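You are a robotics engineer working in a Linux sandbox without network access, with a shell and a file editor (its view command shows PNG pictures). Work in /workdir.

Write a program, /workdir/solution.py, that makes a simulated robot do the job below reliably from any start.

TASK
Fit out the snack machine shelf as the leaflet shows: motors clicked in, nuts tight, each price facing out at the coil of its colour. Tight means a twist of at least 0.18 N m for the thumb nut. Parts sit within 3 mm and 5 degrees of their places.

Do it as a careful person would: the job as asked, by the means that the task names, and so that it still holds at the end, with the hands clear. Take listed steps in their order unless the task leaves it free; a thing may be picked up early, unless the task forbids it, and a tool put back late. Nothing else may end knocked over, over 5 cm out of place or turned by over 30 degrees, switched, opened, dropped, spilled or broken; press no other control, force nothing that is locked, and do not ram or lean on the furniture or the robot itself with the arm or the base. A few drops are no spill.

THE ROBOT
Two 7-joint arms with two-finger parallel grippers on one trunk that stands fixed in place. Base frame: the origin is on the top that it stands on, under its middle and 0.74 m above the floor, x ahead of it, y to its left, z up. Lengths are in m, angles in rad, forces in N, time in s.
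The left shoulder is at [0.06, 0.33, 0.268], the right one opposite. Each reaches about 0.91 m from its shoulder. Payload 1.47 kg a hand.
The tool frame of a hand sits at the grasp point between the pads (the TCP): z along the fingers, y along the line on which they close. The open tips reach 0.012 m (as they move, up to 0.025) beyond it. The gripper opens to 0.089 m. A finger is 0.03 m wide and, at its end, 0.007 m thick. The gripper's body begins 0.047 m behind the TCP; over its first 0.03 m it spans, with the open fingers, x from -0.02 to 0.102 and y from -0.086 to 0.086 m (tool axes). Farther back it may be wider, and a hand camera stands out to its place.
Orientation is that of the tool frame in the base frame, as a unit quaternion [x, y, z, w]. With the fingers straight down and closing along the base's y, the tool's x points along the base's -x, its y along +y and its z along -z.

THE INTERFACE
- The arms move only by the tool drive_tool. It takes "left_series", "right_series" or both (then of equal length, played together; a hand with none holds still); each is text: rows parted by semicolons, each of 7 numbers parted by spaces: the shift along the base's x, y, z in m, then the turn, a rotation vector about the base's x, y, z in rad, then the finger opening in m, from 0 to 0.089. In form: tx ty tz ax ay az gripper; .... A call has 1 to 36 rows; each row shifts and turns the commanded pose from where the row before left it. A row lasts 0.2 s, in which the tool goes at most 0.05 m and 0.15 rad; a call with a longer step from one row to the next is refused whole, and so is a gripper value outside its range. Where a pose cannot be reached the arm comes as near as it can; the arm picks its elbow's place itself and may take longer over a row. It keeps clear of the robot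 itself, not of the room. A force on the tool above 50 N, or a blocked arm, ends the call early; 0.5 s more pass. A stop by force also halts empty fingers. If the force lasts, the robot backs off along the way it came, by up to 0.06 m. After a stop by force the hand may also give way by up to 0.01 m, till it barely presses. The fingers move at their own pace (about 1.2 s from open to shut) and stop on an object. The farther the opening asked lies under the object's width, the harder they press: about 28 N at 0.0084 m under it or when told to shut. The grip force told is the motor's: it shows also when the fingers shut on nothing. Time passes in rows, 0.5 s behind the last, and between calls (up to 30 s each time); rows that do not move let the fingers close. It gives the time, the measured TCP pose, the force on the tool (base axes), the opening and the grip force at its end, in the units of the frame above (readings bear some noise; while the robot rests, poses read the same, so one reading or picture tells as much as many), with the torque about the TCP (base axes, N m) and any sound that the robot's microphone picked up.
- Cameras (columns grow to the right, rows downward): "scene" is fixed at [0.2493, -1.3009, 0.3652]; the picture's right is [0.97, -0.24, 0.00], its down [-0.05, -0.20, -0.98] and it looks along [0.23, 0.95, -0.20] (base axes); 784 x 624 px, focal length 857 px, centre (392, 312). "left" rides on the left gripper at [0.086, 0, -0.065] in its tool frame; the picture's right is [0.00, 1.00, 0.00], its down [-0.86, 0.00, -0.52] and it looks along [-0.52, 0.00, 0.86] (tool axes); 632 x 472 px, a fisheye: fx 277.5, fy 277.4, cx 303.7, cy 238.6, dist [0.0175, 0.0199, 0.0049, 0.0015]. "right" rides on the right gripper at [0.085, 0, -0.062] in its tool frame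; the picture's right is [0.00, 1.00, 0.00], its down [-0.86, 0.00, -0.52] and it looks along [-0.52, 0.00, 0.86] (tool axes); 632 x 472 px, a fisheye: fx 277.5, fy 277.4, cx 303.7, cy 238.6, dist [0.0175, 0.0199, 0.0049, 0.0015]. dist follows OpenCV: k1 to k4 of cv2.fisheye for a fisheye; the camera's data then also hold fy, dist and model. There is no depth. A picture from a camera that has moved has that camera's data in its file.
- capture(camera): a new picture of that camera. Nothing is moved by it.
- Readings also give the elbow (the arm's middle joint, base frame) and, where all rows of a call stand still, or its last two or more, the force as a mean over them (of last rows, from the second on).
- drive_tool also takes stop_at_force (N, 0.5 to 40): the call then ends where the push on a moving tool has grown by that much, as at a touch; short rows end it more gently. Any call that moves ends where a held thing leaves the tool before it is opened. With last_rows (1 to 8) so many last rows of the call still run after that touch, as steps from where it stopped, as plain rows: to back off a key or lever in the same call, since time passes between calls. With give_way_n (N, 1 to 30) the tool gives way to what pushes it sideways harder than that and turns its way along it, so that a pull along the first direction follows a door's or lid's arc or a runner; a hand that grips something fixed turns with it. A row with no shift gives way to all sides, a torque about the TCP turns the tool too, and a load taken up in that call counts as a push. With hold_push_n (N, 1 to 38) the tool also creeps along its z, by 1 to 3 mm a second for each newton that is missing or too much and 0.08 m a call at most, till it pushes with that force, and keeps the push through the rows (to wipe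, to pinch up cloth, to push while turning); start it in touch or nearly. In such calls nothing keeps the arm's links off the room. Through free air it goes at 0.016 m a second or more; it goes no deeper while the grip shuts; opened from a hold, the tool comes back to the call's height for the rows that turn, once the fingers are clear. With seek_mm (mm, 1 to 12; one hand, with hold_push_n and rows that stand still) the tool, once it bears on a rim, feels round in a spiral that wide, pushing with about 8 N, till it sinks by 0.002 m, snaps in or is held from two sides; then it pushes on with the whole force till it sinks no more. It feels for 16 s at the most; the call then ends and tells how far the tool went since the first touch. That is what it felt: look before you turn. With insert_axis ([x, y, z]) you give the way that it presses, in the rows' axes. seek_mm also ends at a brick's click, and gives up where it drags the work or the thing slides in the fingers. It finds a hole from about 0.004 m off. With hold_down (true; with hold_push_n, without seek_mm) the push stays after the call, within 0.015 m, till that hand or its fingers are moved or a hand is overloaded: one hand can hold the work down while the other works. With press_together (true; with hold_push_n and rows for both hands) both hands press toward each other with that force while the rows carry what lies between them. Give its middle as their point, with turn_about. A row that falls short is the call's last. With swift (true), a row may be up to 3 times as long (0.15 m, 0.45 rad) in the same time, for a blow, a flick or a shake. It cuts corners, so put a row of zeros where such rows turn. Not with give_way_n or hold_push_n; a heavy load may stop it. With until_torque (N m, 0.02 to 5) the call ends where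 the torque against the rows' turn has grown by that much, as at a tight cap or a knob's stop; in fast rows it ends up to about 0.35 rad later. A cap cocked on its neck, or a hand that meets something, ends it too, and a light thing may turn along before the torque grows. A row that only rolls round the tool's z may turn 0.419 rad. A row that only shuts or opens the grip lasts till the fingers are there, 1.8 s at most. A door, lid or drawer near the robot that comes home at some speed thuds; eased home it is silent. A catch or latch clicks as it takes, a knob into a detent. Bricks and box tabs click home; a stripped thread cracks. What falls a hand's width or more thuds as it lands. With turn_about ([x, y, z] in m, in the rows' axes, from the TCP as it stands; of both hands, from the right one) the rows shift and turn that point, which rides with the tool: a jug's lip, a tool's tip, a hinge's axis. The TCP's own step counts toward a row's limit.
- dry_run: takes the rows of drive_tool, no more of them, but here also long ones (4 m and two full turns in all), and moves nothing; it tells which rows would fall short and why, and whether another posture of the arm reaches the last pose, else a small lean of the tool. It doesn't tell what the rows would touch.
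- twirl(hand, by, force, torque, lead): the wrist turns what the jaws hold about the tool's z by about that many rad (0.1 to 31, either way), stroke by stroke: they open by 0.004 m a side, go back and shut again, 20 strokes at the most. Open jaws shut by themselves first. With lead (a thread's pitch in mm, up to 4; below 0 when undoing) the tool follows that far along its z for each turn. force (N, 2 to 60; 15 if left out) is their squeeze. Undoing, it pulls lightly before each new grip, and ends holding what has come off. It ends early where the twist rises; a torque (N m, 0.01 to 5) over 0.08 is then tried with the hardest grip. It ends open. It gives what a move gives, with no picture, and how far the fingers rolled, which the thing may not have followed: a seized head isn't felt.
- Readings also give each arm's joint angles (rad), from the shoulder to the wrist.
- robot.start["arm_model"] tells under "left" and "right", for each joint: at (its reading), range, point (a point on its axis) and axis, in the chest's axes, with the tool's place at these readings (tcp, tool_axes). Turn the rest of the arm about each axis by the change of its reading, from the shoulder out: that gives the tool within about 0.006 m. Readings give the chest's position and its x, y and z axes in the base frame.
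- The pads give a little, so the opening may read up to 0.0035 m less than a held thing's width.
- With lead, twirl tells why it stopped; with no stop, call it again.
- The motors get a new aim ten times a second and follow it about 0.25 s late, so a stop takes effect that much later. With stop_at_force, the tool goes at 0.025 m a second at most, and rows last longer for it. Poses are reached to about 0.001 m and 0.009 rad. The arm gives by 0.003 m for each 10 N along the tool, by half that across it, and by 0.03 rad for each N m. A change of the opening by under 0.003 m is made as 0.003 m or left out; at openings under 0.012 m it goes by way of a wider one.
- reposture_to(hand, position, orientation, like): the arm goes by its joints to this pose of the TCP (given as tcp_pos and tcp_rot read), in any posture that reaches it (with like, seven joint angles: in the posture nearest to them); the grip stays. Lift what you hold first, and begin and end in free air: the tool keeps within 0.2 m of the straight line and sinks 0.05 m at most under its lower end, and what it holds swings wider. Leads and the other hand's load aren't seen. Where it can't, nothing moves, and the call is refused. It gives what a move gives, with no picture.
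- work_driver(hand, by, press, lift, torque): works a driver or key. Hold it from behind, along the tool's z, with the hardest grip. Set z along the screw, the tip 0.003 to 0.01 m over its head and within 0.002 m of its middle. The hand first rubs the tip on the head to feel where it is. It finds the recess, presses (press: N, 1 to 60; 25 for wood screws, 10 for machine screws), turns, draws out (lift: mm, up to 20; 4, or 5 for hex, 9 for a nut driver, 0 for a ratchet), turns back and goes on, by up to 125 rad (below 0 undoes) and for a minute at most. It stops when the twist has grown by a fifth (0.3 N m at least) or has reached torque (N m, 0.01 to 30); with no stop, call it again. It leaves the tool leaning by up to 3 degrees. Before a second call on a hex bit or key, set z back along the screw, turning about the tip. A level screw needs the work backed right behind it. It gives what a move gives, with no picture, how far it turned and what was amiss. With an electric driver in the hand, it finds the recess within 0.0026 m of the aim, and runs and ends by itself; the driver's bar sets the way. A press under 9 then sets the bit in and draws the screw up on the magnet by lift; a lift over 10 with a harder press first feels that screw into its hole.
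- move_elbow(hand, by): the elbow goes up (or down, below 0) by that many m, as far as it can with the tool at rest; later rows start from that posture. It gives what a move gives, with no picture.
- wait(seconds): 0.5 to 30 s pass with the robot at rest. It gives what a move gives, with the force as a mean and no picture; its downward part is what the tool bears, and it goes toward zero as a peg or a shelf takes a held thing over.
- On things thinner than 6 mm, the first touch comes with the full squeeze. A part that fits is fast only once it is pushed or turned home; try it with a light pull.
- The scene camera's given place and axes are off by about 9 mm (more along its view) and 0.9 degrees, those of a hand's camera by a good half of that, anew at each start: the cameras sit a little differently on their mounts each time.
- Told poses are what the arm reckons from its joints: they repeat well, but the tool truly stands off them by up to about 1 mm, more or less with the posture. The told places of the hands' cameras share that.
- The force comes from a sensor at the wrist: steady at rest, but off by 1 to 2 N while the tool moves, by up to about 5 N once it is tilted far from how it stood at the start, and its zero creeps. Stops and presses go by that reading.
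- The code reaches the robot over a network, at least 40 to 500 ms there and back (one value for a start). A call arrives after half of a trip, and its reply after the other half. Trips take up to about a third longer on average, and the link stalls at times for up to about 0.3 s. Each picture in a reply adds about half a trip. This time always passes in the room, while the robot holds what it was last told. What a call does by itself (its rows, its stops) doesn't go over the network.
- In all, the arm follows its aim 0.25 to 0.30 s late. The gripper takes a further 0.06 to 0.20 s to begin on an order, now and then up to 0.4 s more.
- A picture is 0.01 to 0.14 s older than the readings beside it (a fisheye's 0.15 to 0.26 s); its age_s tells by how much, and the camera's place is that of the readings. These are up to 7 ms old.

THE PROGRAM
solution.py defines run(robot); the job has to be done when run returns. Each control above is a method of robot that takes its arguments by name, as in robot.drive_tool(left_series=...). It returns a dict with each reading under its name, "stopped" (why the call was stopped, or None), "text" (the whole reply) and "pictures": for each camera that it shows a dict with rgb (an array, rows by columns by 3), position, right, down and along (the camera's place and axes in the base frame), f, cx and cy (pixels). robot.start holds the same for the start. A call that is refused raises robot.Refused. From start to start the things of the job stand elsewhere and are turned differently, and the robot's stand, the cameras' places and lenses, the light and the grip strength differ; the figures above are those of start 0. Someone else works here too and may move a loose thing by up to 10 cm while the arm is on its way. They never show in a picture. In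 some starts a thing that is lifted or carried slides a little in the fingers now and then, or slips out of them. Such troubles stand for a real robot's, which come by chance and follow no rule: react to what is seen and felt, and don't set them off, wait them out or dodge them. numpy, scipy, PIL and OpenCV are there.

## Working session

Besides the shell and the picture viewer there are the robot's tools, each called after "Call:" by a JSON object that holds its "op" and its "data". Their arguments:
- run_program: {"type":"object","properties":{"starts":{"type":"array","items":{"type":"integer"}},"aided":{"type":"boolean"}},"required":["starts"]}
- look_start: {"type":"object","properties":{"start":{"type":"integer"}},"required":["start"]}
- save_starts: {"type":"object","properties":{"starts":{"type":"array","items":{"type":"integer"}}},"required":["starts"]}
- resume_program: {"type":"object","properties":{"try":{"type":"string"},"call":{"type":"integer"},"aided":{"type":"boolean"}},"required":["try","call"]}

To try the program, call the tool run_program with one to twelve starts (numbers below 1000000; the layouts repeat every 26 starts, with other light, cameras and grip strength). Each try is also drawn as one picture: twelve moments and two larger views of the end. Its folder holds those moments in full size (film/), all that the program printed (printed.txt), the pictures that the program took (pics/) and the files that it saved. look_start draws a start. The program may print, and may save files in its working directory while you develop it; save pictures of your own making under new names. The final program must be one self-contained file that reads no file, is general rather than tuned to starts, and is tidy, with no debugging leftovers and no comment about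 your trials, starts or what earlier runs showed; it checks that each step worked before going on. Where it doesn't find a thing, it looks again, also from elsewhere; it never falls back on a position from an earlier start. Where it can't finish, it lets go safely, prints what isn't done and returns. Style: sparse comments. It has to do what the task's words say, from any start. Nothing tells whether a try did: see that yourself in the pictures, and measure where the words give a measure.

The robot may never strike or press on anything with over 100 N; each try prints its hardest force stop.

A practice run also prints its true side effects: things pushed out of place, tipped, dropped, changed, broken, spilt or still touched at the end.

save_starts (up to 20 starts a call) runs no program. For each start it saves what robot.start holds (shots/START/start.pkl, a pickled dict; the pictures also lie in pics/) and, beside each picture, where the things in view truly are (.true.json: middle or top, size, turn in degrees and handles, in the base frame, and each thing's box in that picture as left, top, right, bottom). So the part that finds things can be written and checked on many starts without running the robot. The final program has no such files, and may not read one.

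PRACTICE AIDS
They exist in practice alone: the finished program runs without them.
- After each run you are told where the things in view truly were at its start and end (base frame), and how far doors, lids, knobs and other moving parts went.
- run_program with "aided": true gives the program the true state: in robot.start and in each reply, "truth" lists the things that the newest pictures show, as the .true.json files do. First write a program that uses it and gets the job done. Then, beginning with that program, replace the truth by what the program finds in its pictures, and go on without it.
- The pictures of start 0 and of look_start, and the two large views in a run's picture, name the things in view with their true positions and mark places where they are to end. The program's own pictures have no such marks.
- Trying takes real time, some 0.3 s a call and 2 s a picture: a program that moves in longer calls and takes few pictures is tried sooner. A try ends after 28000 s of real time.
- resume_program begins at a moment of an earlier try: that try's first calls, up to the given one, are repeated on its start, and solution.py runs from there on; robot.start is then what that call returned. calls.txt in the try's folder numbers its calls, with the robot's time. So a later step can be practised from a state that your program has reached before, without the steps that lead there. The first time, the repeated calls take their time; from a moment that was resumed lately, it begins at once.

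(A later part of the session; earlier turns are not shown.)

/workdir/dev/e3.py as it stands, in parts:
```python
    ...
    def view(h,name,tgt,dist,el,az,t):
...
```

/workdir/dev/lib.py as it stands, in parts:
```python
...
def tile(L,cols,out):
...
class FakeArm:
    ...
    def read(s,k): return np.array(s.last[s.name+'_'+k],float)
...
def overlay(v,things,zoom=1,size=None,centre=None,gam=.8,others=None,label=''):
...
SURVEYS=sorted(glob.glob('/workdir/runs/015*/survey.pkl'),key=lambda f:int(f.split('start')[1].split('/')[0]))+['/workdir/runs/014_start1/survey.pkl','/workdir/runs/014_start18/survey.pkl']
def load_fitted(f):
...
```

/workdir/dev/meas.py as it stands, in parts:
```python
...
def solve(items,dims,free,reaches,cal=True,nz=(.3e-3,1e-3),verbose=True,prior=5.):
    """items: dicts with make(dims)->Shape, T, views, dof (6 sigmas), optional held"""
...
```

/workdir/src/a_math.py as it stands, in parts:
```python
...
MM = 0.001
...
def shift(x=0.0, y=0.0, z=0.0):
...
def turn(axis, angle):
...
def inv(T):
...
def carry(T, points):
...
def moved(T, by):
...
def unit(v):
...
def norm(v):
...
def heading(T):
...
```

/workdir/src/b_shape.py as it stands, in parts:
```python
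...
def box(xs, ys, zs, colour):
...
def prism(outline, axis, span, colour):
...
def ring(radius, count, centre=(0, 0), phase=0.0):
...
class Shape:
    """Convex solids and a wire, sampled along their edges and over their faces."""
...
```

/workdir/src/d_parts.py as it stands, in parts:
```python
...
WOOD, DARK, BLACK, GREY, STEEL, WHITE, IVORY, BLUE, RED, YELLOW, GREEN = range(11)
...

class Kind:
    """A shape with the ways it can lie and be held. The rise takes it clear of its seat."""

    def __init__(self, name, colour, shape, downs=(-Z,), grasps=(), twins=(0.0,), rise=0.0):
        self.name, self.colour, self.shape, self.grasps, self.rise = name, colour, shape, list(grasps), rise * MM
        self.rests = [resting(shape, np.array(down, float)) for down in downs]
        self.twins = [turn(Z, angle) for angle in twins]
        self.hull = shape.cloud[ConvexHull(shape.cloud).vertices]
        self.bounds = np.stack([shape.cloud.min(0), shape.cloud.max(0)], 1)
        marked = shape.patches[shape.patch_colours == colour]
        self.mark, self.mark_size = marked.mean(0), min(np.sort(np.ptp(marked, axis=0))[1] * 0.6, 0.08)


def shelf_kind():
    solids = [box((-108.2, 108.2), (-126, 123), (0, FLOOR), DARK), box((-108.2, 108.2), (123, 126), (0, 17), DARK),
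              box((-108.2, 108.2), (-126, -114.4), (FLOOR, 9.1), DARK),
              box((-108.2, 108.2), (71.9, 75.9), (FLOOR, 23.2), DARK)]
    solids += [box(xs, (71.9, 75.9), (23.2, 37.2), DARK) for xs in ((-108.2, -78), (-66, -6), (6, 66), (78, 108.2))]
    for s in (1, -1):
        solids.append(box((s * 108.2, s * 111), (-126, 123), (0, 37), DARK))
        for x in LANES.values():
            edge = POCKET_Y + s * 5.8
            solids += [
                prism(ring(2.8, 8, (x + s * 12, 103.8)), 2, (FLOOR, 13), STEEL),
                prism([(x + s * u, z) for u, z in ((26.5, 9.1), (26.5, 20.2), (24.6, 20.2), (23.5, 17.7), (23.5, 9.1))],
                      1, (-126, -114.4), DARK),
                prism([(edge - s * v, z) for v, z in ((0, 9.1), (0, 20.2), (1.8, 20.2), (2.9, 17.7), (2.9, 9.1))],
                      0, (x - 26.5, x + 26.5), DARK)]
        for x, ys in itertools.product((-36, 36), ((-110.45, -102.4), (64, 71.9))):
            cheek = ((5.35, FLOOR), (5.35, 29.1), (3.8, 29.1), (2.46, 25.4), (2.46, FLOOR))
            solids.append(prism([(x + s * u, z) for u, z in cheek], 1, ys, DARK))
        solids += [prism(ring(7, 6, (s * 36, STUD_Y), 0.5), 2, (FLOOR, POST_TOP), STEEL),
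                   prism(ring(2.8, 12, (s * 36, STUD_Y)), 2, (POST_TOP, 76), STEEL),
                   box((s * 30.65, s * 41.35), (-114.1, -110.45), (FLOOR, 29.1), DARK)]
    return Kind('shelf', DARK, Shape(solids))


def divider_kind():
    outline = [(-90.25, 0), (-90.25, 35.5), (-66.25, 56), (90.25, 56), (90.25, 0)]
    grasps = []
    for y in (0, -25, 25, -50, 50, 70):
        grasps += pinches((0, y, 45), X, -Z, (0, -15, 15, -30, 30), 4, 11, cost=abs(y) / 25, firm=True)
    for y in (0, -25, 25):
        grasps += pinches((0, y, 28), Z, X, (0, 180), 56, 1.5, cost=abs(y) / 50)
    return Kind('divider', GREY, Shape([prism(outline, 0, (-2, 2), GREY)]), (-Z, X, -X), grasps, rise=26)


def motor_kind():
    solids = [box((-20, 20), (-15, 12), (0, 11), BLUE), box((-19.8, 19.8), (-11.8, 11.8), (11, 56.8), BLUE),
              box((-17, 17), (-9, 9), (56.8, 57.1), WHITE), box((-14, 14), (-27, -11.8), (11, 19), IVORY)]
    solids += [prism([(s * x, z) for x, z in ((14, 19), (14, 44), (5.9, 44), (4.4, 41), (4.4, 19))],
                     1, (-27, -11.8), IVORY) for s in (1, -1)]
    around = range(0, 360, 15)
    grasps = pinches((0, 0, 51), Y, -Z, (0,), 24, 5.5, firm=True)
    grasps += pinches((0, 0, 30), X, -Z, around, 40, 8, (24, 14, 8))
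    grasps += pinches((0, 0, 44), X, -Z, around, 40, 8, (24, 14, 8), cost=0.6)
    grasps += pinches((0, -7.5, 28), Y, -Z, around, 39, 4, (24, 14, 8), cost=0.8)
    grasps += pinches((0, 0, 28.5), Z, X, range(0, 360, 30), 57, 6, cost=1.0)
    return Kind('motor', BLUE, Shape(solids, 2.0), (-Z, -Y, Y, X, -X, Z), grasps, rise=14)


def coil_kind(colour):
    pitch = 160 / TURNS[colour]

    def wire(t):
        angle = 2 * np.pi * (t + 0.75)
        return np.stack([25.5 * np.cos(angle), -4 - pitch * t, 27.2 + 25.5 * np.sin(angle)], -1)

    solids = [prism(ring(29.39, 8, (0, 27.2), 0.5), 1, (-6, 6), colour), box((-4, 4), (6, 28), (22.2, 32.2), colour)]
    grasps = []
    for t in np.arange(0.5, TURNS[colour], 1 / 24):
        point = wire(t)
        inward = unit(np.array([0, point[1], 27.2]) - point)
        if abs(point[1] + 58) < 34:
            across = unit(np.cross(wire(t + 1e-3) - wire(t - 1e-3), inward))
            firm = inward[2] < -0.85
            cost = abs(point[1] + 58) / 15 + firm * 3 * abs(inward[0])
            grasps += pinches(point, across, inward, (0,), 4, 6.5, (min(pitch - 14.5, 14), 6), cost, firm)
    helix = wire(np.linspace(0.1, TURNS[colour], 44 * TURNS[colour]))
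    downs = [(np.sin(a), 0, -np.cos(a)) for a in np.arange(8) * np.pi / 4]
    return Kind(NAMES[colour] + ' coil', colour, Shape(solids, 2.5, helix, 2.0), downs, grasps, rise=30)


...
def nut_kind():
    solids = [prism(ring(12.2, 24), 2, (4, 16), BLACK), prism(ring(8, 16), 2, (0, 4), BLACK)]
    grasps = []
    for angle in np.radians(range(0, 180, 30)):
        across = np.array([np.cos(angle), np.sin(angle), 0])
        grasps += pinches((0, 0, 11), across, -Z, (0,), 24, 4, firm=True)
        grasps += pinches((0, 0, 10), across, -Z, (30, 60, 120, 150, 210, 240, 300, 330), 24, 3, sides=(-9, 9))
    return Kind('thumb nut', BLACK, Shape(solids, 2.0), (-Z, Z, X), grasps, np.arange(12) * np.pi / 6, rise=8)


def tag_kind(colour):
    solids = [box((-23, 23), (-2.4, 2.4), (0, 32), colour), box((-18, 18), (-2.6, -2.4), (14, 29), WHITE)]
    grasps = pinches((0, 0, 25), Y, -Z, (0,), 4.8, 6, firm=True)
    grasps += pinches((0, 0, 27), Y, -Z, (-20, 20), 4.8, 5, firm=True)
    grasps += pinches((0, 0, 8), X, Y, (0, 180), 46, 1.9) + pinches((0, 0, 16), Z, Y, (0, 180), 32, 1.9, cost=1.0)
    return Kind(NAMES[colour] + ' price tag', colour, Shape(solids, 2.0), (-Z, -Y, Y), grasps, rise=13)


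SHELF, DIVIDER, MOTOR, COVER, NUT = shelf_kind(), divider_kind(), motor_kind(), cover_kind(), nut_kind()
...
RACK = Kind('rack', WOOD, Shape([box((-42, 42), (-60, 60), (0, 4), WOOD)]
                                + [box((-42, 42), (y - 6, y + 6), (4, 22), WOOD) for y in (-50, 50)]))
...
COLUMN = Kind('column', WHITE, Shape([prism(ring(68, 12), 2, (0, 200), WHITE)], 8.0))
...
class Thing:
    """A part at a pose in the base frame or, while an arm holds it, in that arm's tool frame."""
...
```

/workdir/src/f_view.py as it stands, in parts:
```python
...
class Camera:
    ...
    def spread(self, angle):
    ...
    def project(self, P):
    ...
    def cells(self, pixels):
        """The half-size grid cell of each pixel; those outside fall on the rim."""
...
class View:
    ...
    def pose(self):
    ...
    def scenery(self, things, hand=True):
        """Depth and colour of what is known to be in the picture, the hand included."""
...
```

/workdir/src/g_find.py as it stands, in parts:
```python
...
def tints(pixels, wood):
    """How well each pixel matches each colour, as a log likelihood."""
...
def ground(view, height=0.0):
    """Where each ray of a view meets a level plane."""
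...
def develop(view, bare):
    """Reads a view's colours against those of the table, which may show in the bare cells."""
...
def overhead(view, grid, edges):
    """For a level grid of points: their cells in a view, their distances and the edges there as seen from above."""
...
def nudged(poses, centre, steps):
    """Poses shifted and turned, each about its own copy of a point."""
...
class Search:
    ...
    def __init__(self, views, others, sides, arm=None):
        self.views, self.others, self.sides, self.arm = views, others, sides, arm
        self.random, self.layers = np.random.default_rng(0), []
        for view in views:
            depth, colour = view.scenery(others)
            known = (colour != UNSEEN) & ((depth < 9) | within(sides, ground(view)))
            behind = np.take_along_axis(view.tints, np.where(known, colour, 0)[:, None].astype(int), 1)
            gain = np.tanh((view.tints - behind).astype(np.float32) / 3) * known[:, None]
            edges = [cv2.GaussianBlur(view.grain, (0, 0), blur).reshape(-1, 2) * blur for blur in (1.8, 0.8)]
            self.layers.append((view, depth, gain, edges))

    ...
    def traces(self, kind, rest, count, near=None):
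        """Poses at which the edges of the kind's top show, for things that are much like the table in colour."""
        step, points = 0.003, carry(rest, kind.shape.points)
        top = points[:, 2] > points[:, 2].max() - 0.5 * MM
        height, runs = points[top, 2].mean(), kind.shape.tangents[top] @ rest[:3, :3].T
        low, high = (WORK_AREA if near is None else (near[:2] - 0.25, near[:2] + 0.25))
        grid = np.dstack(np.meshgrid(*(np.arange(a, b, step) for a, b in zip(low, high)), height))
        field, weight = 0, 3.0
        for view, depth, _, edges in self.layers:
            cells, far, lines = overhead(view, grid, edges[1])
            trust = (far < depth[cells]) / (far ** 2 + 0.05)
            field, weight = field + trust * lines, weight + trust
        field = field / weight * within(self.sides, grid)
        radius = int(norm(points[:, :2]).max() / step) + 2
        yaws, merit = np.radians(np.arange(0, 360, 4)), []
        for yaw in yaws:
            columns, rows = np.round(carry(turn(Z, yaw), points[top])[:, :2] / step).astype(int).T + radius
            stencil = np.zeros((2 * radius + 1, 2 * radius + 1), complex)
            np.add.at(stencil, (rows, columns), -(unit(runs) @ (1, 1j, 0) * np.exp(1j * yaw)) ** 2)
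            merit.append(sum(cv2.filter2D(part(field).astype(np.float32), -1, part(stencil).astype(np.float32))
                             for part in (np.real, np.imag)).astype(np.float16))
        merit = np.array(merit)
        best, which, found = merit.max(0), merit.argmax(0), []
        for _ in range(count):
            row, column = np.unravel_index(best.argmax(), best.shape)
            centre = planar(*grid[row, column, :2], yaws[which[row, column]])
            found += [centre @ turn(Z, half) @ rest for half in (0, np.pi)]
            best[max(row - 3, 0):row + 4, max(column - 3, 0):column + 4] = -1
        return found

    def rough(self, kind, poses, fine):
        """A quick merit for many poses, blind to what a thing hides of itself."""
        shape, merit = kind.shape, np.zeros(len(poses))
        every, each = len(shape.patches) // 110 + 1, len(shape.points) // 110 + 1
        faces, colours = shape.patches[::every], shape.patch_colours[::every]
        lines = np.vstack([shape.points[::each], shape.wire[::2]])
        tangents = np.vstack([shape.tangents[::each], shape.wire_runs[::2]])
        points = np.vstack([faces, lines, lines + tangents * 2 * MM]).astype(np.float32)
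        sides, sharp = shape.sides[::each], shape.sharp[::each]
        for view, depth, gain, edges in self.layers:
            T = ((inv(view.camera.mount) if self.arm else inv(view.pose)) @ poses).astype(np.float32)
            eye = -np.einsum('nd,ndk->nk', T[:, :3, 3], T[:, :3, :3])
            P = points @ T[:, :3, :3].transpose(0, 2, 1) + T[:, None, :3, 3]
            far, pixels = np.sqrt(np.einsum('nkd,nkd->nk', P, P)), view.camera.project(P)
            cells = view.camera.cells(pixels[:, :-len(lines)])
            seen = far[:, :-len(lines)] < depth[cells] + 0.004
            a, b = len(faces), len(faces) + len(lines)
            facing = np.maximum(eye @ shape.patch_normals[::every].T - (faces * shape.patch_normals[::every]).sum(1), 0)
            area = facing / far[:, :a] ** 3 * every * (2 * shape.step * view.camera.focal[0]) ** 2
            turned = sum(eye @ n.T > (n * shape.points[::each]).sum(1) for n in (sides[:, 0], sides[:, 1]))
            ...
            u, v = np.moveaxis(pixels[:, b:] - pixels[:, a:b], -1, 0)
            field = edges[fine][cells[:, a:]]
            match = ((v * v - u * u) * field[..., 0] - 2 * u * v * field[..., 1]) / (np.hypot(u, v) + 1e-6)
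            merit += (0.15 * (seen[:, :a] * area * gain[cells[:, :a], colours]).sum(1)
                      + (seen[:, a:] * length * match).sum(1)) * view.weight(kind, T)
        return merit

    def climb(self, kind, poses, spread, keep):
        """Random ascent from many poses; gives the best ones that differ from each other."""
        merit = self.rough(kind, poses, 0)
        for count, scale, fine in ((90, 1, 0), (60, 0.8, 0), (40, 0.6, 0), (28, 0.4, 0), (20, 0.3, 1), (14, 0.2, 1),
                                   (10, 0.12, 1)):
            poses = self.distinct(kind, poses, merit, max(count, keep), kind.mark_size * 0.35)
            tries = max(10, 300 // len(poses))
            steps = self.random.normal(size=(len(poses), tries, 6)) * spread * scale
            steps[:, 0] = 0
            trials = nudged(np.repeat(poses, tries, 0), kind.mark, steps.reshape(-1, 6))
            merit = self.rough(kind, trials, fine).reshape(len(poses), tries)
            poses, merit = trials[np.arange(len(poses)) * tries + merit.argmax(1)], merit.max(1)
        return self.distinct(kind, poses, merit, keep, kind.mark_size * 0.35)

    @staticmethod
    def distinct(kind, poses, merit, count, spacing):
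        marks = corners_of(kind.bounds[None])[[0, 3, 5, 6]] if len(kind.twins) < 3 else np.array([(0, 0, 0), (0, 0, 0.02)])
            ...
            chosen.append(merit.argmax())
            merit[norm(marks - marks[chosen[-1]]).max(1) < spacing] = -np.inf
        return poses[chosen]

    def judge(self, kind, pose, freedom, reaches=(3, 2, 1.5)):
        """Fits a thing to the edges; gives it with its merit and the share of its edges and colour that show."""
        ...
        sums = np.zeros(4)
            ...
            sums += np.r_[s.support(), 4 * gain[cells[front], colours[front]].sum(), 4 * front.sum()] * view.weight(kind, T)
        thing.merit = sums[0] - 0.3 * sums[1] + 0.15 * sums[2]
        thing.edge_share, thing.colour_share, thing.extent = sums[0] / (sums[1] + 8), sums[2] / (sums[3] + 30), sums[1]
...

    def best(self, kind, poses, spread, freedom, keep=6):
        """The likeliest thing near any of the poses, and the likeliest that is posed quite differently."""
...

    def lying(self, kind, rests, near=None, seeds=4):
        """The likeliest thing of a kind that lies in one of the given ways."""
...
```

```bash
cd /workdir && export OMP_NUM_THREADS=1 && python3 - <<'E'
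p='/workdir/src/d_parts.py'; s=open(p).read()
s=s.replace("min(np.sort(np.ptp(marked, axis=0))[1] * 0.6, 0.08)","np.sort(np.ptp(marked, axis=0))[1] * 0.6")
s=s.replace('''    """A shape with the ways it can lie and be held. The rise takes it clear of its seat."""

    def __init__(self, name, colour, shape, downs=(-Z,), grasps=(), twins=(0.0,), rise=0.0):
''','''    """A shape with the ways it can lie, be held and be mistaken. The rise takes it clear of its seat."""

    def __init__(self, name, colour, shape, downs=(-Z,), grasps=(), twins=(0.0,), rise=0.0, mixups=()):
        self.mixups = list(mixups)
''')
s=s.replace('''class Kind:''','''def turns_about(point, axes, angles):
    centre = shift(*np.array(point) * MM)
    return [centre @ turn(axis, angle) @ inv(centre) for axis in axes for angle in np.radians(angles)]


class Kind:''')
s=s.replace("Shape(solids))\n\n\ndef divider","Shape(solids), mixups=turns_about((0, 0, 0), [Z], (90, 180, 270)))\n\n\ndef divider")
s=s.replace("(-Z, X, -X), grasps, rise=26)","(-Z, X, -X), grasps, rise=26,\n                mixups=turns_about((0, 0, 28), np.eye(3), [180]))")
s=s.replace("(-Z, -Y, Y, X, -X, Z), grasps, rise=14)","(-Z, -Y, Y, X, -X, Z), grasps, rise=14,\n                mixups=turns_about((0, 0, 28.5), np.eye(3), [180]))")
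s=s.replace("downs, grasps, rise=30)","downs, grasps, rise=30,\n                mixups=turns_about((0, 0, 27.2), [Y], range(45, 360, 45)))")
s=s.replace("np.arange(12) * np.pi / 6, rise=8)","np.arange(12) * np.pi / 6, rise=8,\n                mixups=turns_about((0, 0, 8), [X], [180]))")
s=s.replace("(-Z, -Y, Y), grasps, rise=13)","(-Z, -Y, Y), grasps, rise=13,\n                mixups=turns_about((0, 0, 16), np.eye(3), [180]))")
open(p,'w').write(s)
p='/workdir/src/g_find.py'; s=open(p).read()
s=s.replace('''            gain = np.tanh((view.tints - behind).astype(np.float32) / 3) * known[:, None]
            edges = [cv2.GaussianBlur(view.grain, (0, 0), blur).reshape(-1, 2) * blur for blur in (1.8, 0.8)]''','''            behind = np.maximum(behind, view.tints.max(1, keepdims=True) - 4)
            gain = np.tanh((view.tints - behind).astype(np.float32) / 3) * known[:, None]
            edges = [cv2.GaussianBlur(view.grain, (0, 0), blur).reshape(-1, 2) * blur for blur in (0.8, 1.8, 4)]''')
s=s.replace("overhead(view, grid, edges[1])","overhead(view, grid, edges[0])")
s=s.replace("def rough(self, kind, poses, fine):","def rough(self, kind, poses, slack):")
s=s.replace("field = edges[fine][cells[:, a:]]","field = edges[np.searchsorted((1.5, 5), slack * view.camera.focal[0] / np.median(far[:, 0]))][cells[:, a:]]")
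s=s.replace("merit += (0.15 * (seen","merit += (0.004 / kind.mark_size * (seen").replace("0.15 * sums[2]","0.004 / kind.mark_size * sums[2]")
a=s.index("    def climb("); b=s.index("    @staticmethod\n    def distinct")
s=s[:a]+'''    def climb(self, kind, poses, spread, keep):
        """Random ascent from many poses; gives the best ones that differ from each other."""
        slack = max(spread[:3].max(), 0.5 * spread[3:].max() * kind.shape.radius)
        merit, scales = self.rough(kind, poses, slack), np.geomspace(1, 0.0006 / slack, int(2.6 * np.log(slack / 0.0004)) + 1)
        for scale, count in zip(scales, np.geomspace(90, 10, len(scales))):
            poses = self.distinct(kind, poses, merit, max(count, keep))
            tries = int(np.clip(300 / len(poses), 10, 40))
            steps = self.random.normal(size=(len(poses), tries, 6)) * spread * scale
            steps[:, 0] = 0
            trials = nudged(np.repeat(poses, tries, 0), kind.mark, steps.reshape(-1, 6))
            merit = self.rough(kind, trials, slack * scale).reshape(len(poses), tries)
            poses, merit = trials[np.arange(len(poses)) * tries + merit.argmax(1)], merit.max(1)
        return self.distinct(kind, poses, merit, keep)

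'''+s[b:]
s=s.replace("def distinct(kind, poses, merit, count, spacing):","def distinct(kind, poses, merit, count):").replace("max(1) < spacing]","max(1) < min(0.35 * kind.mark_size, 0.012)]")
a=s.index("    def best("); b=s.index("    def lying(")
s=s[:a]+'''    def best(self, kind, poses, spread, freedom, keep=4):
        """The likeliest thing near any of the poses, with its lead over the ways to mistake it."""
        first = max((self.judge(kind, pose, freedom) for pose in self.climb(kind, np.array(poses), spread, keep)),
                    key=lambda t: t.merit)
        others = [first.pose @ mixup for mixup in kind.mixups]
        if not self.arm:
            others = [moved(T, (0, 0, kind.foot(first.pose) - kind.foot(T))) for T in others]
        others = self.climb(kind, np.array(others), spread / 3, len(others)) if others else []
        things = sorted([first] + [self.judge(kind, pose, freedom) for pose in others], key=lambda t: -t.merit)
        things[0].lead = things[0].merit - (things[1].merit if things[1:] else 0)
        return things[0]

'''+s[b:]
open(p,'w').write(s)
p='/workdir/src/d_parts.py'; s=open(p).read()
s=s.replace('''

def shelf_kind''','''
    def foot(self, pose):
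        return carry(pose, self.shape.corners)[:, 2].min()


def shelf_kind''')
open(p,'w').write(s)
E
(python3 dev/v6.py 0 2 > /tmp/o1 2>&1 &  python3 dev/v6.py 1 2 > /tmp/o2 2>&1; wait); cat /tmp/o1 /tmp/o2
```

```text
5_start0 [0.59 0.29 0.26 1.1 ] []
5_start3 [0.59 0.3  0.26 1.1 ] ['yellow price tag e46 m402 l3 0.61 0.24', 'divider e57 m829 l3 0.57 0.67']
5_start5 [0.59 0.3  0.26 1.1 ] []
5_start7 [0.59 0.4  0.26 1.  ] ['leaflet e20 m3675 l3675 0.38 0.44', 'yellow coil e766 m-365 l47 0.23 -0.28', 'yellow price tag e695 m149 l16 0.46 0.54', 'divider e205 m350 l12 0.52 0.49']
5_start9 [0.79 0.39 0.06 1.  ] ['divider e5 m211 l58 0.43 -0.05']
_start11 [0.58 0.29 0.26 1.1 ] []
4_start1 [0.79 0.59 0.06 0.8 ] ['yellow price tag e47 m270 l28 0.60 0.17', 'divider e4 m700 l40 0.55 0.67']
shelf 7 7 2.4s min [   0.05 8822.09 5521.06    0.6     0.65] med [    0.07 11796.67  6725.75     0.68     0.76]
leaflet 6 7 1.0s min [   1.33 5038.38 5038.38    0.56    0.47] med [   1.95 5403.55 5403.55    0.64    0.51]
coil 20 21 1.8s min [   0.05 1168.5   358.27    0.65    0.67] med [   0.33 1926.45  585.83    0.72    0.77]
motor 21 21 1.0s min [  0.05 771.75  29.13   0.57   0.47] med [   0.55 1276.09  317.7     0.67    0.75]
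tag 18 21 0.6s min [  0.09 215.55   0.91   0.52   0.26] med [  0.35 479.1   68.56   0.63   0.48]
cover 7 7 0.8s min [   0.06 2659.57 2659.57    0.75    0.65] med [   0.23 3744.19 3744.19    0.79    0.71]
nut 14 14 0.5s min [  0.06 194.41  21.13   0.71   0.11] med [  0.18 375.59 142.82   0.8    0.31]
divider 10 14 3.7s min [ 0.01 80.23 26.68  0.39 -0.  ] med [  0.39 966.94  60.39   0.57   0.59]
5_start2 [0.79 0.49 0.06 0.9 ] ['divider e5 m1715 l123 0.44 0.71']
5_start4 [0.59 0.35 0.26 1.05] []
5_start6 [0.59 0.3  0.26 1.1 ] []
5_start8 [0.79 0.39 0.06 1.  ] ['red price tag e32 m327 l8 0.58 0.34']
_start10 [0.8  0.39 0.05 1.  ] ['leaflet e7 m5134 l5134 0.59 0.56', 'red price tag e33 m444 l24 0.62 0.34', 'yellow price tag e57 m229 l0 0.61 0.71']
_start12 [0.6  0.4  0.26 1.  ] ['yellow coil e778 m-523 l12 0.22 -0.34', 'yellow price tag e699 m125 l2 0.48 0.34', 'divider e369 m-265 l10 0.10 -0.09']
_start18 [0.59 0.4  0.26 1.  ] ['yellow coil e728 m-706 l21 0.21 -0.33', 'yellow price tag e692 m136 l21 0.43 0.53', 'divider e57 m656 l19 0.53 0.66']
shelf 7 7 2.3s min [   0.03 8198.47 4538.7     0.59    0.67] med [    0.07 10601.18  5531.86     0.65     0.76]
leaflet 6 7 1.0s min [   1.13 4530.79 4530.79    0.52    0.46] med [   2.07 4747.39 4747.39    0.55    0.51]
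coil 19 21 1.8s min [   0.06 1040.78  392.83    0.65    0.72] med [   0.21 2497.71  589.65    0.72    0.78]
motor 21 21 1.0s min [  0.18 799.08 139.83   0.54   0.48] med [   0.6  1347.84  386.07    0.69    0.72]
tag 16 21 0.6s min [  0.12 205.1    1.33   0.57   0.31] med [  0.39 475.36  43.77   0.62   0.47]
cover 7 7 0.8s min [   0.24 3809.5  3809.5     0.75    0.73] med [   0.34 4112.58 4112.58    0.8     0.79]
nut 14 14 0.5s min [  0.16 130.99  18.57   0.69   0.18] med [  0.22 294.82  82.66   0.77   0.33]
divider 11 14 3.7s min [  0.03 396.96  13.63   0.44   0.15] med [   0.19 1057.31   64.27    0.68    0.55]
```

```bash
cd /workdir && export OMP_NUM_THREADS=1 && cat > /tmp/q.py <<'E'
exec(open('/workdir/dev/lib.py').read())
L=[]
for k in (1,6,8,11):
    cams,views,truth,D=load_fitted(SURVEYS[k]); sv=[v for v in views if v.name[1]=='s']
    for v in sv:
        g=ground(v); develop(v,(v.scenery([])[1]!=UNSEEN)&(norm(g-(.35,-.25))<.5))
    dv=[t for t in truth if t.kind is DIVIDER]; c=(dv[0].middle+dv[1].middle)/2
    R=Thing(RACK,shift(*c[:2])@turn(Z,heading(dv[0].pose))); truth=[t for t in truth if t.kind is not RACK]+[R]
    for i in(1,2,3,6): L.append(overlay(sv[i],dv+[R],2.2,(470,380),c,others=truth))
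    for v in sv:
        dep,col=v.scenery(truth); m=cv2.erode((col==YELLOW).reshape(v.camera.grid_shape).astype('u1'),np.ones((3,3),'u1')).ravel()>0
        if m.sum()>10:
            px=cv2.resize(v.image,None,fx=.5,fy=.5,interpolation=cv2.INTER_AREA).reshape(-1,3)[m]; g=np.log((px+10.)/(v.camera.wood+10)); print(k,v.name,np.median(px,0),v.camera.wood,np.median(g[:,0]-g[:,2]).round(2),np.median(g[:,1]-(g[:,0]+g[:,2])/2).round(2),g.mean().round(2),np.bincount(v.tints[m].argmax(1),minlength=11))
tile(L,4,'v/a.png')
E
python3 /tmp/q.py
```

```text
1 rs0 [155. 116.  36.] [195. 172. 139.] 1.0 0.3 -0.56 [ 0  0  0  0  0  0  0  0  0 54  1]
1 ls0 [153.5 112.   33. ] [215. 189. 156.] 1.15 0.42 -0.7 [ 0  0  0  0  0  0  0  0  0 14  0]
1 ls1 [148.  106.5  31.5] [215. 189. 156.] 1.11 0.37 -0.7 [ 0  0  0  0  0  0  9  0  0 81  4]
1 ls2 [181.5 138.   39.5] [215. 189. 156.] 1.07 0.43 -0.57 [  0   0   0   0   0   0   0   0   0 108   0]
1 rs1 [120.  80.  15.] [195. 172. 139.] 1.27 0.38 -0.91 [ 0  0  0  0  0  0  0  0  0 37  0]
1 rs2 [197.5 155.5  36. ] [195. 172. 139.] 1.21 0.46 -0.6 [ 0  0  0  0  0  0  0  0  0 20  0]
6 ls0 [143.  103.5  26. ] [211. 194. 157.] 1.11 0.37 -0.77 [ 0  0  0  0  0  0  0  0  0 28  0]
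6 ls1 [131. 105.  31.] [211. 194. 157.] 1.08 0.39 -0.78 [ 1  0  0  1  0  0 13  0  0 61  1]
6 rs1 [177. 154.  64.] [194. 180. 143.] 0.64 0.27 -0.44 [ 0  0  0  0  0  0  0  0  0 11  0]
6 rs3 [142. 110.  28.] [194. 180. 143.] 1.05 0.4 -0.64 [ 0  0  0  0  0  0  0  0  0 51  0]
8 rs0 [140. 101.  26.] [215. 195. 159.] 1.15 0.34 -0.8 [ 0  0  0  0  0  0  0  0  0 31  0]
8 ls0 [183. 141.  31.] [207. 183. 148.] 1.21 0.48 -0.64 [ 0  0  0  0  0  0  0  0  0 71  0]
8 ls1 [146.  111.   33.5] [207. 183. 148.] 1.12 0.41 -0.66 [  1   0   0   0   0   0  15   0   0 122   2]
8 ls2 [208. 177.  62.] [207. 183. 148.] 0.6 0.23 -0.27 [ 0  0  0  0  0  0  1  0  0 53 31]
8 rs1 [171.  128.   42.5] [215. 195. 159.] 0.92 0.34 -0.59 [ 0  0  0  0  0  0  0  0  0 38  0]
8 rs2 [167. 128.  34.] [215. 195. 159.] 1.05 0.41 -0.65 [ 0  0  0  0  0  0  0  0  0 91  0]
8 rs3 [223.  194.   56.5] [215. 195. 159.] 0.88 0.4 -0.33 [ 0  0  0  0  0  0  0  0  0 60  0]
11 ls0 [134.   95.5  31.5] [191. 175. 150.] 1.04 0.32 -0.7 [ 0  0  0  0  0  0  0  0  0 32  0]
11 ls1 [158.5 129.   45. ] [191. 175. 150.] 0.98 0.35 -0.47 [ 1  0  0  0  0  0 12  0  0 72  3]
11 rs2 [164. 127.  50.] [207. 196. 170.] 0.85 0.26 -0.51 [ 0  0  0  0  0  0  0  0  0 29  0]
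11 rs3 [157.5 122.   39.5] [207. 196. 170.] 0.96 0.37 -0.59 [ 0  0  0  0  0  0  0  0  0 56  0]
```

View /workdir/v/a.png

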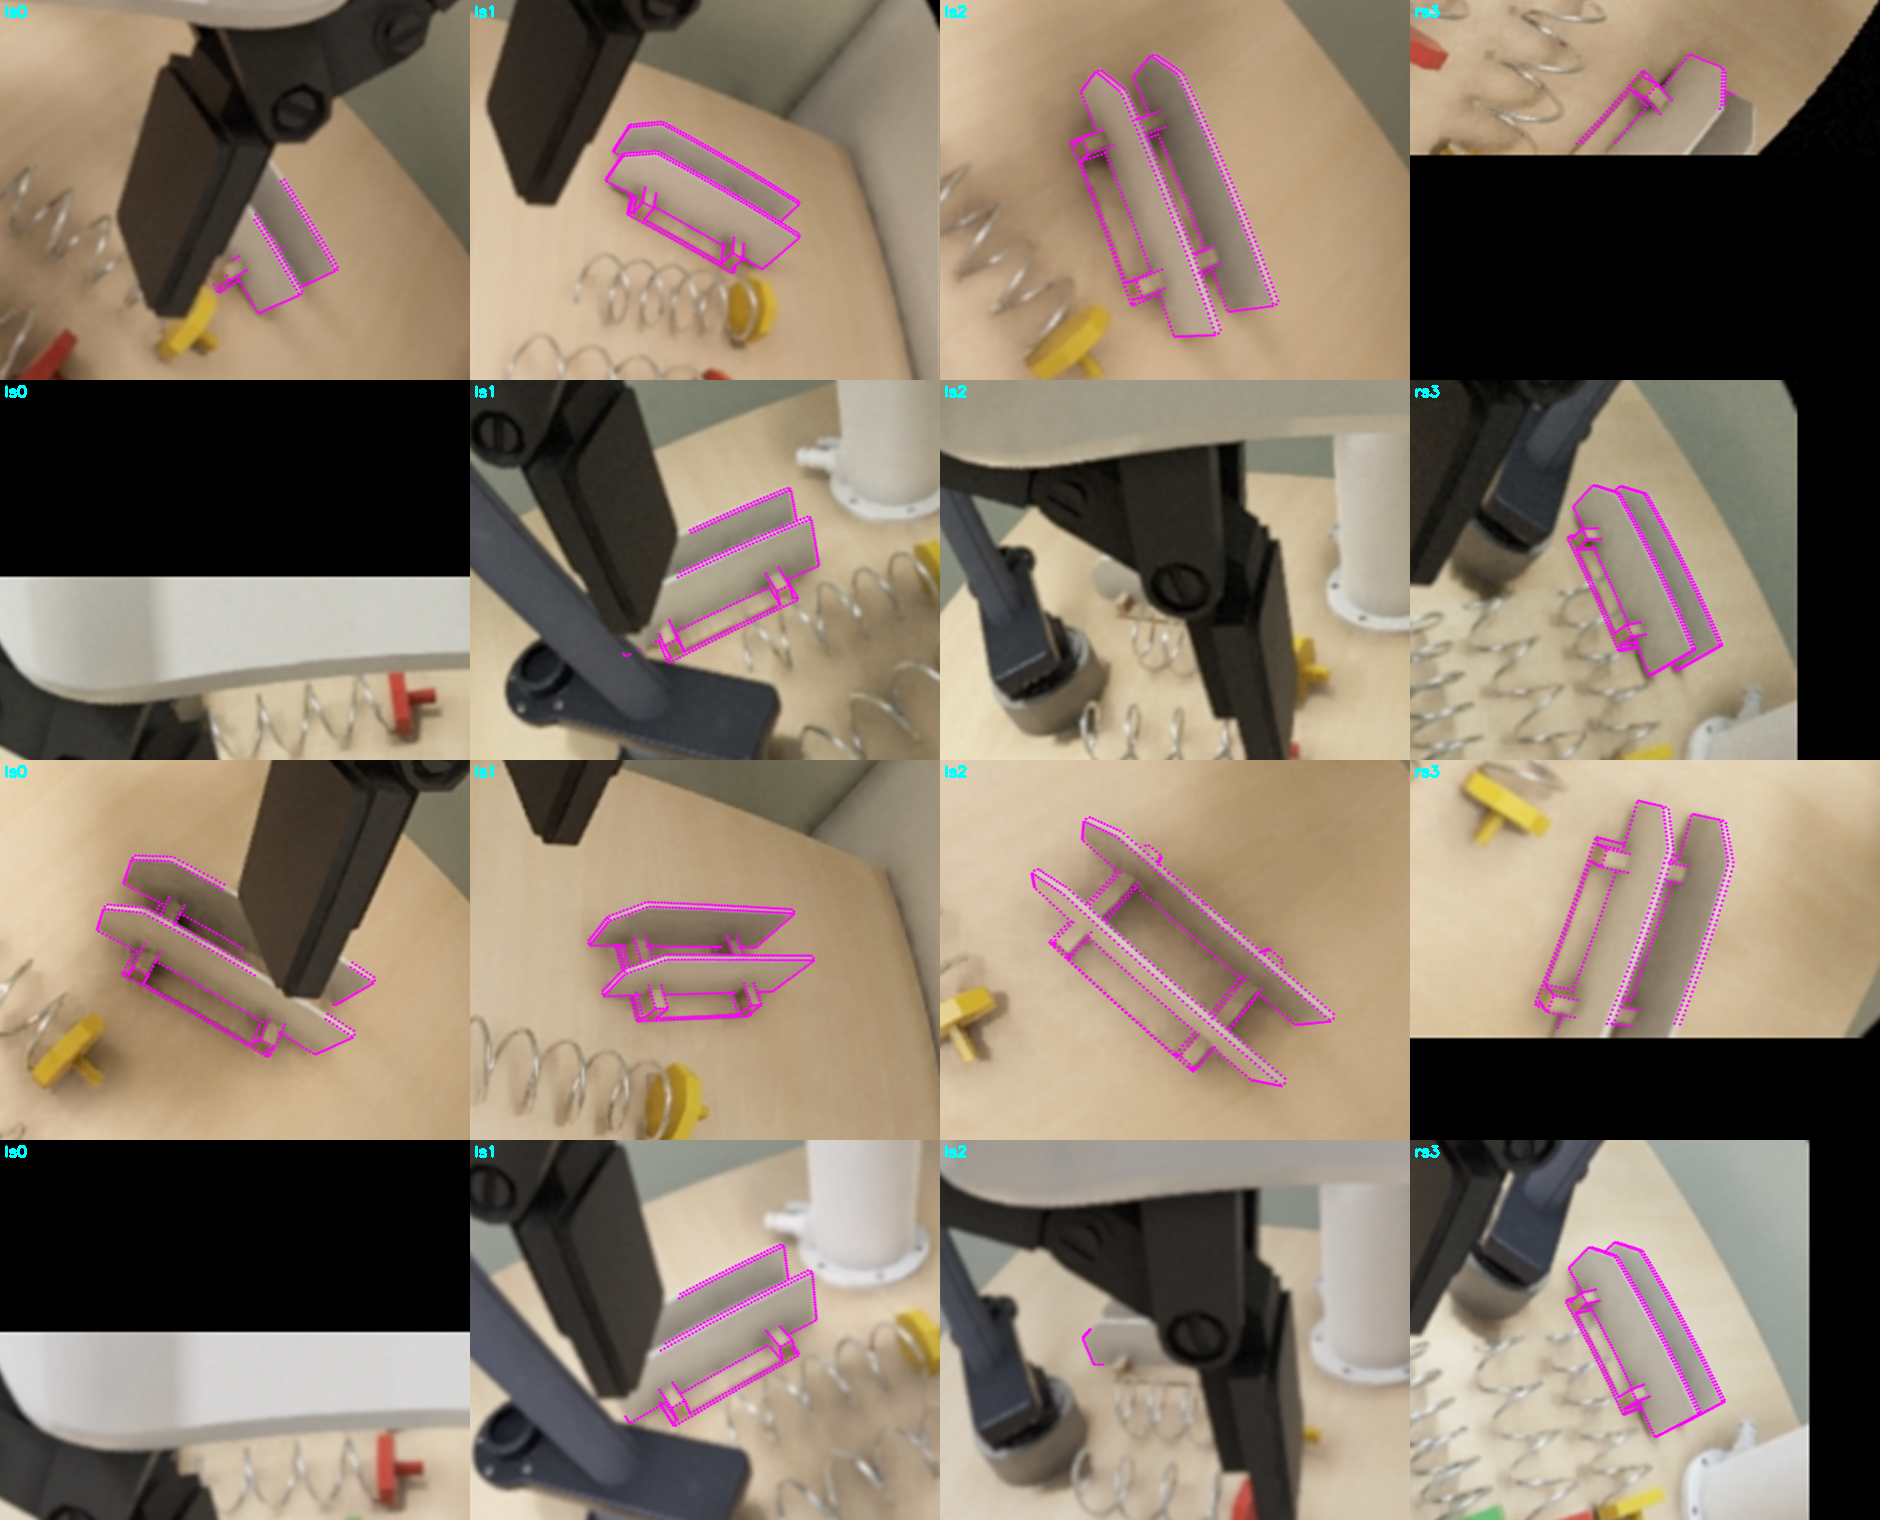

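```bash
cd /workdir && export OMP_NUM_THREADS=1 && cat > /tmp/q.py <<'E'
exec(open('/workdir/dev/lib.py').read())
L=[]
def mk(): return Kind('mast', BLACK, Shape([prism(ring(45, 16), 2, (0, 45), BLACK), box((-110, 30), (-26, 26), (45, 90), BLACK), prism(ring(17,10,(-55,0)),2,(90,600),BLACK)], 4.0))
M=Thing(mk(),np.eye(4)); Cs=[Thing(COLUMN,shift(.06,y)) for y in(.33,-.33)]
for k,idx in ((6,(2,3,6)),(12,(2,3,6))):
    cams,views,truth,D=load_fitted(SURVEYS[k])
    for i in idx: L.append(overlay(views[i],[M]+Cs,1.7,(630,560),(-.03,0.05,.1),others=[M],gam=.6))
tile(L,3,'v/a.png')
E
python3 /tmp/q.py
```

```text
(no output)
```

View /workdir/v/a.png

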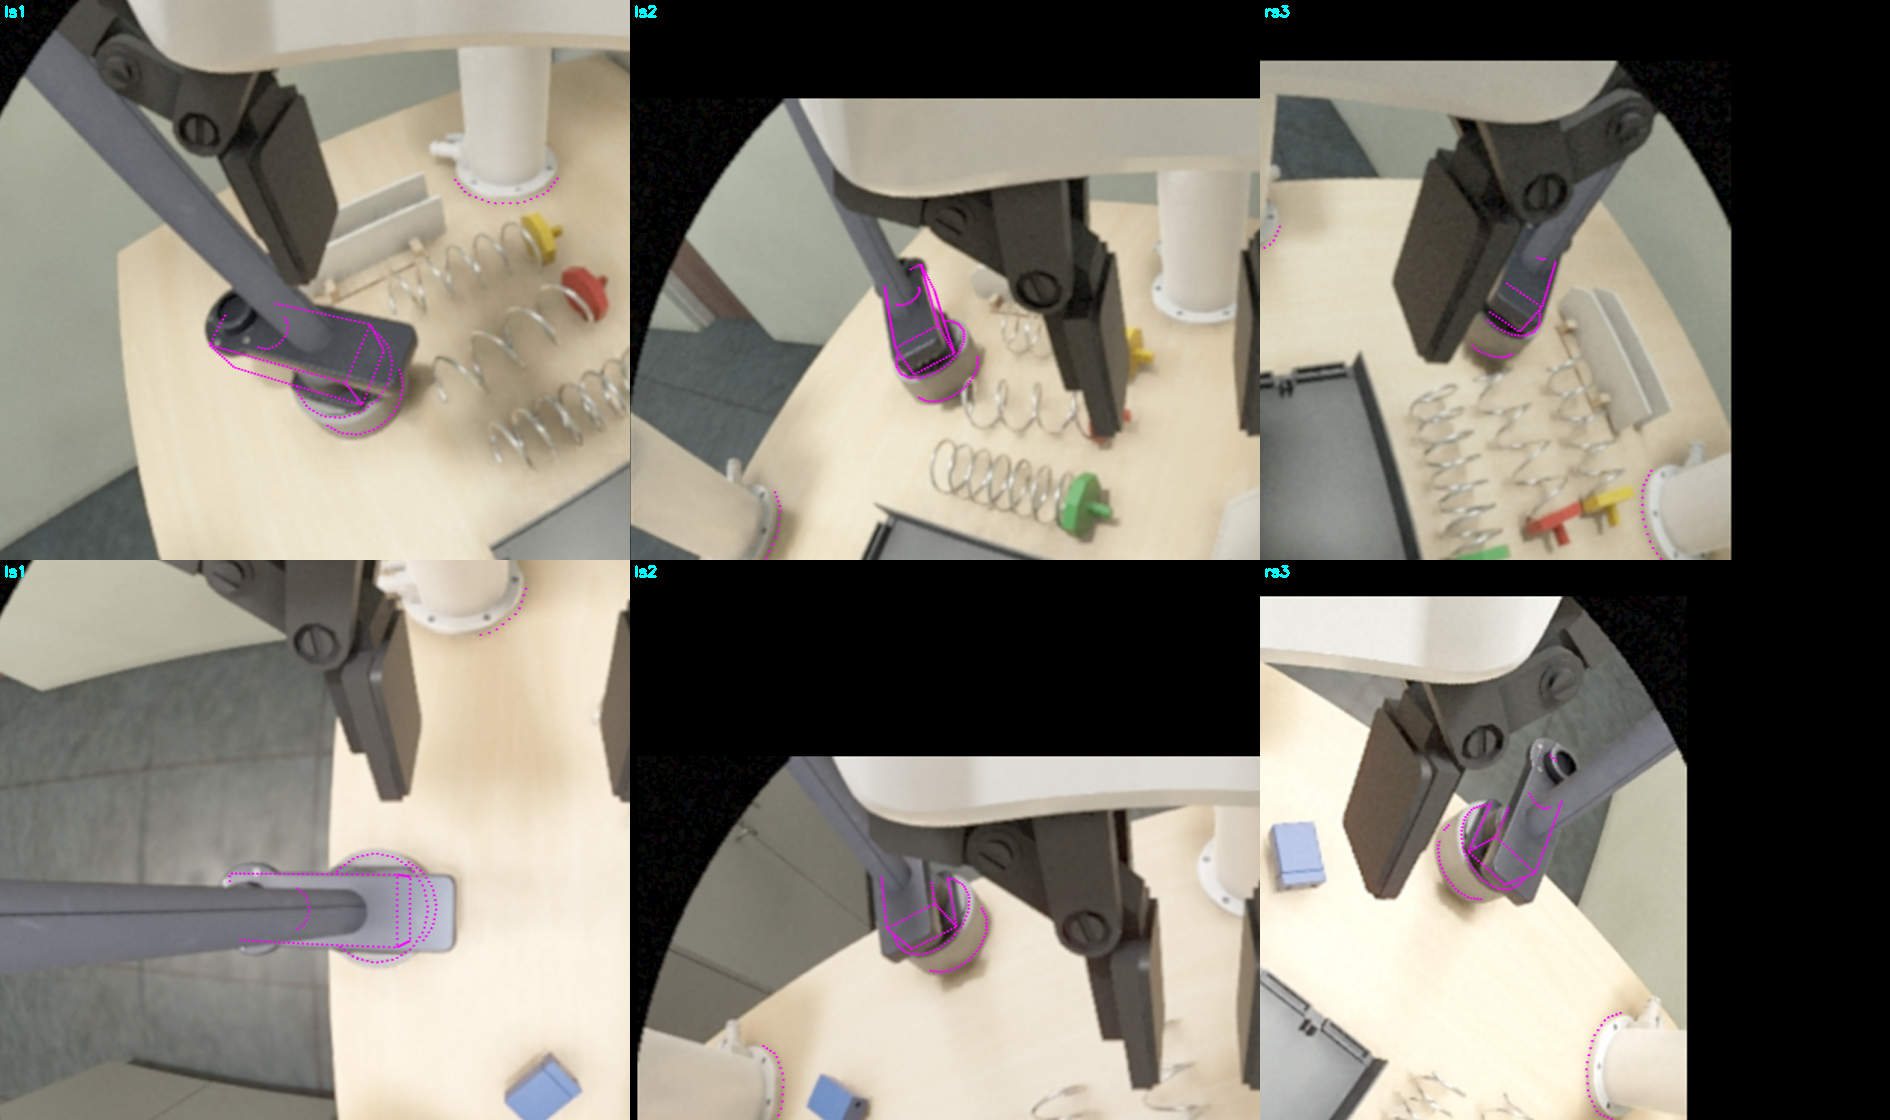

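```bash
cd /workdir && export OMP_NUM_THREADS=1 && cat > /tmp/q.py <<'E'
exec(open('/workdir/dev/lib.py').read())
V=[]
for k,idx in ((6,(2,3,6)),(12,(2,3,6))):
    cams,views,truth,D=load_fitted(SURVEYS[k]); V+=[views[i] for i in idx]
def ray(j,u,w):
    v=V[j]; u-=630*(j%3); w-=560*(j//3); c=v.camera.project(carry(inv(v.pose),(-.03,.05,.1))); p=c-(np.array([u,w])-(315,280))/1.7
    g=(p-v.camera.centre)/v.camera.focal; A=np.linspace(0,1.6,400); a=np.interp(norm(g),v.camera.spread(A),A)
    return v.pose[:3,3],v.pose[:3,:3]@np.r_[unit(g)*np.sin(a),np.cos(a)]
def tri(obs):
    A=0;b=0
    for o in obs:
        e,d=ray(*o); P=np.eye(3)-np.outer(d,d); A=A+P; b=b+P@e
    return np.linalg.solve(A,b)*1000
print('pole',tri([(0,305,330),(3,345,912),(5,1545,830),(1,905,290),(4,897,880)]))
print('front',tri([(0,408,362),(3,456,913),(5,1505,890),(4,902,955)]))
print('back',tri([(0,205,325),(3,222,910),(5,1552,738)]))
for o in[(0,60,50),(0,180,205),(5,1680,735),(1,790,100),(1,850,200),(4,800,760)]:
    e,d=ray(*o); print(o,((e-d*e[1]/d[1])*1000).round())
E
python3 /tmp/q.py
```

```text
pole [ -0.36    2.588 117.605]
front [ 76.818  -3.217 103.043]
back [-121.664   -8.797   93.267]
(0, 60, 50) [-56.   0. 348.]
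(0, 180, 205) [-45.   0. 242.]
(5, 1680, 735) [-20.   0. 255.]
(1, 790, 100) [ -6.   0. 343.]
(1, 850, 200) [-36.   0. 232.]
(4, 800, 760) [-27.   0. 242.]
```

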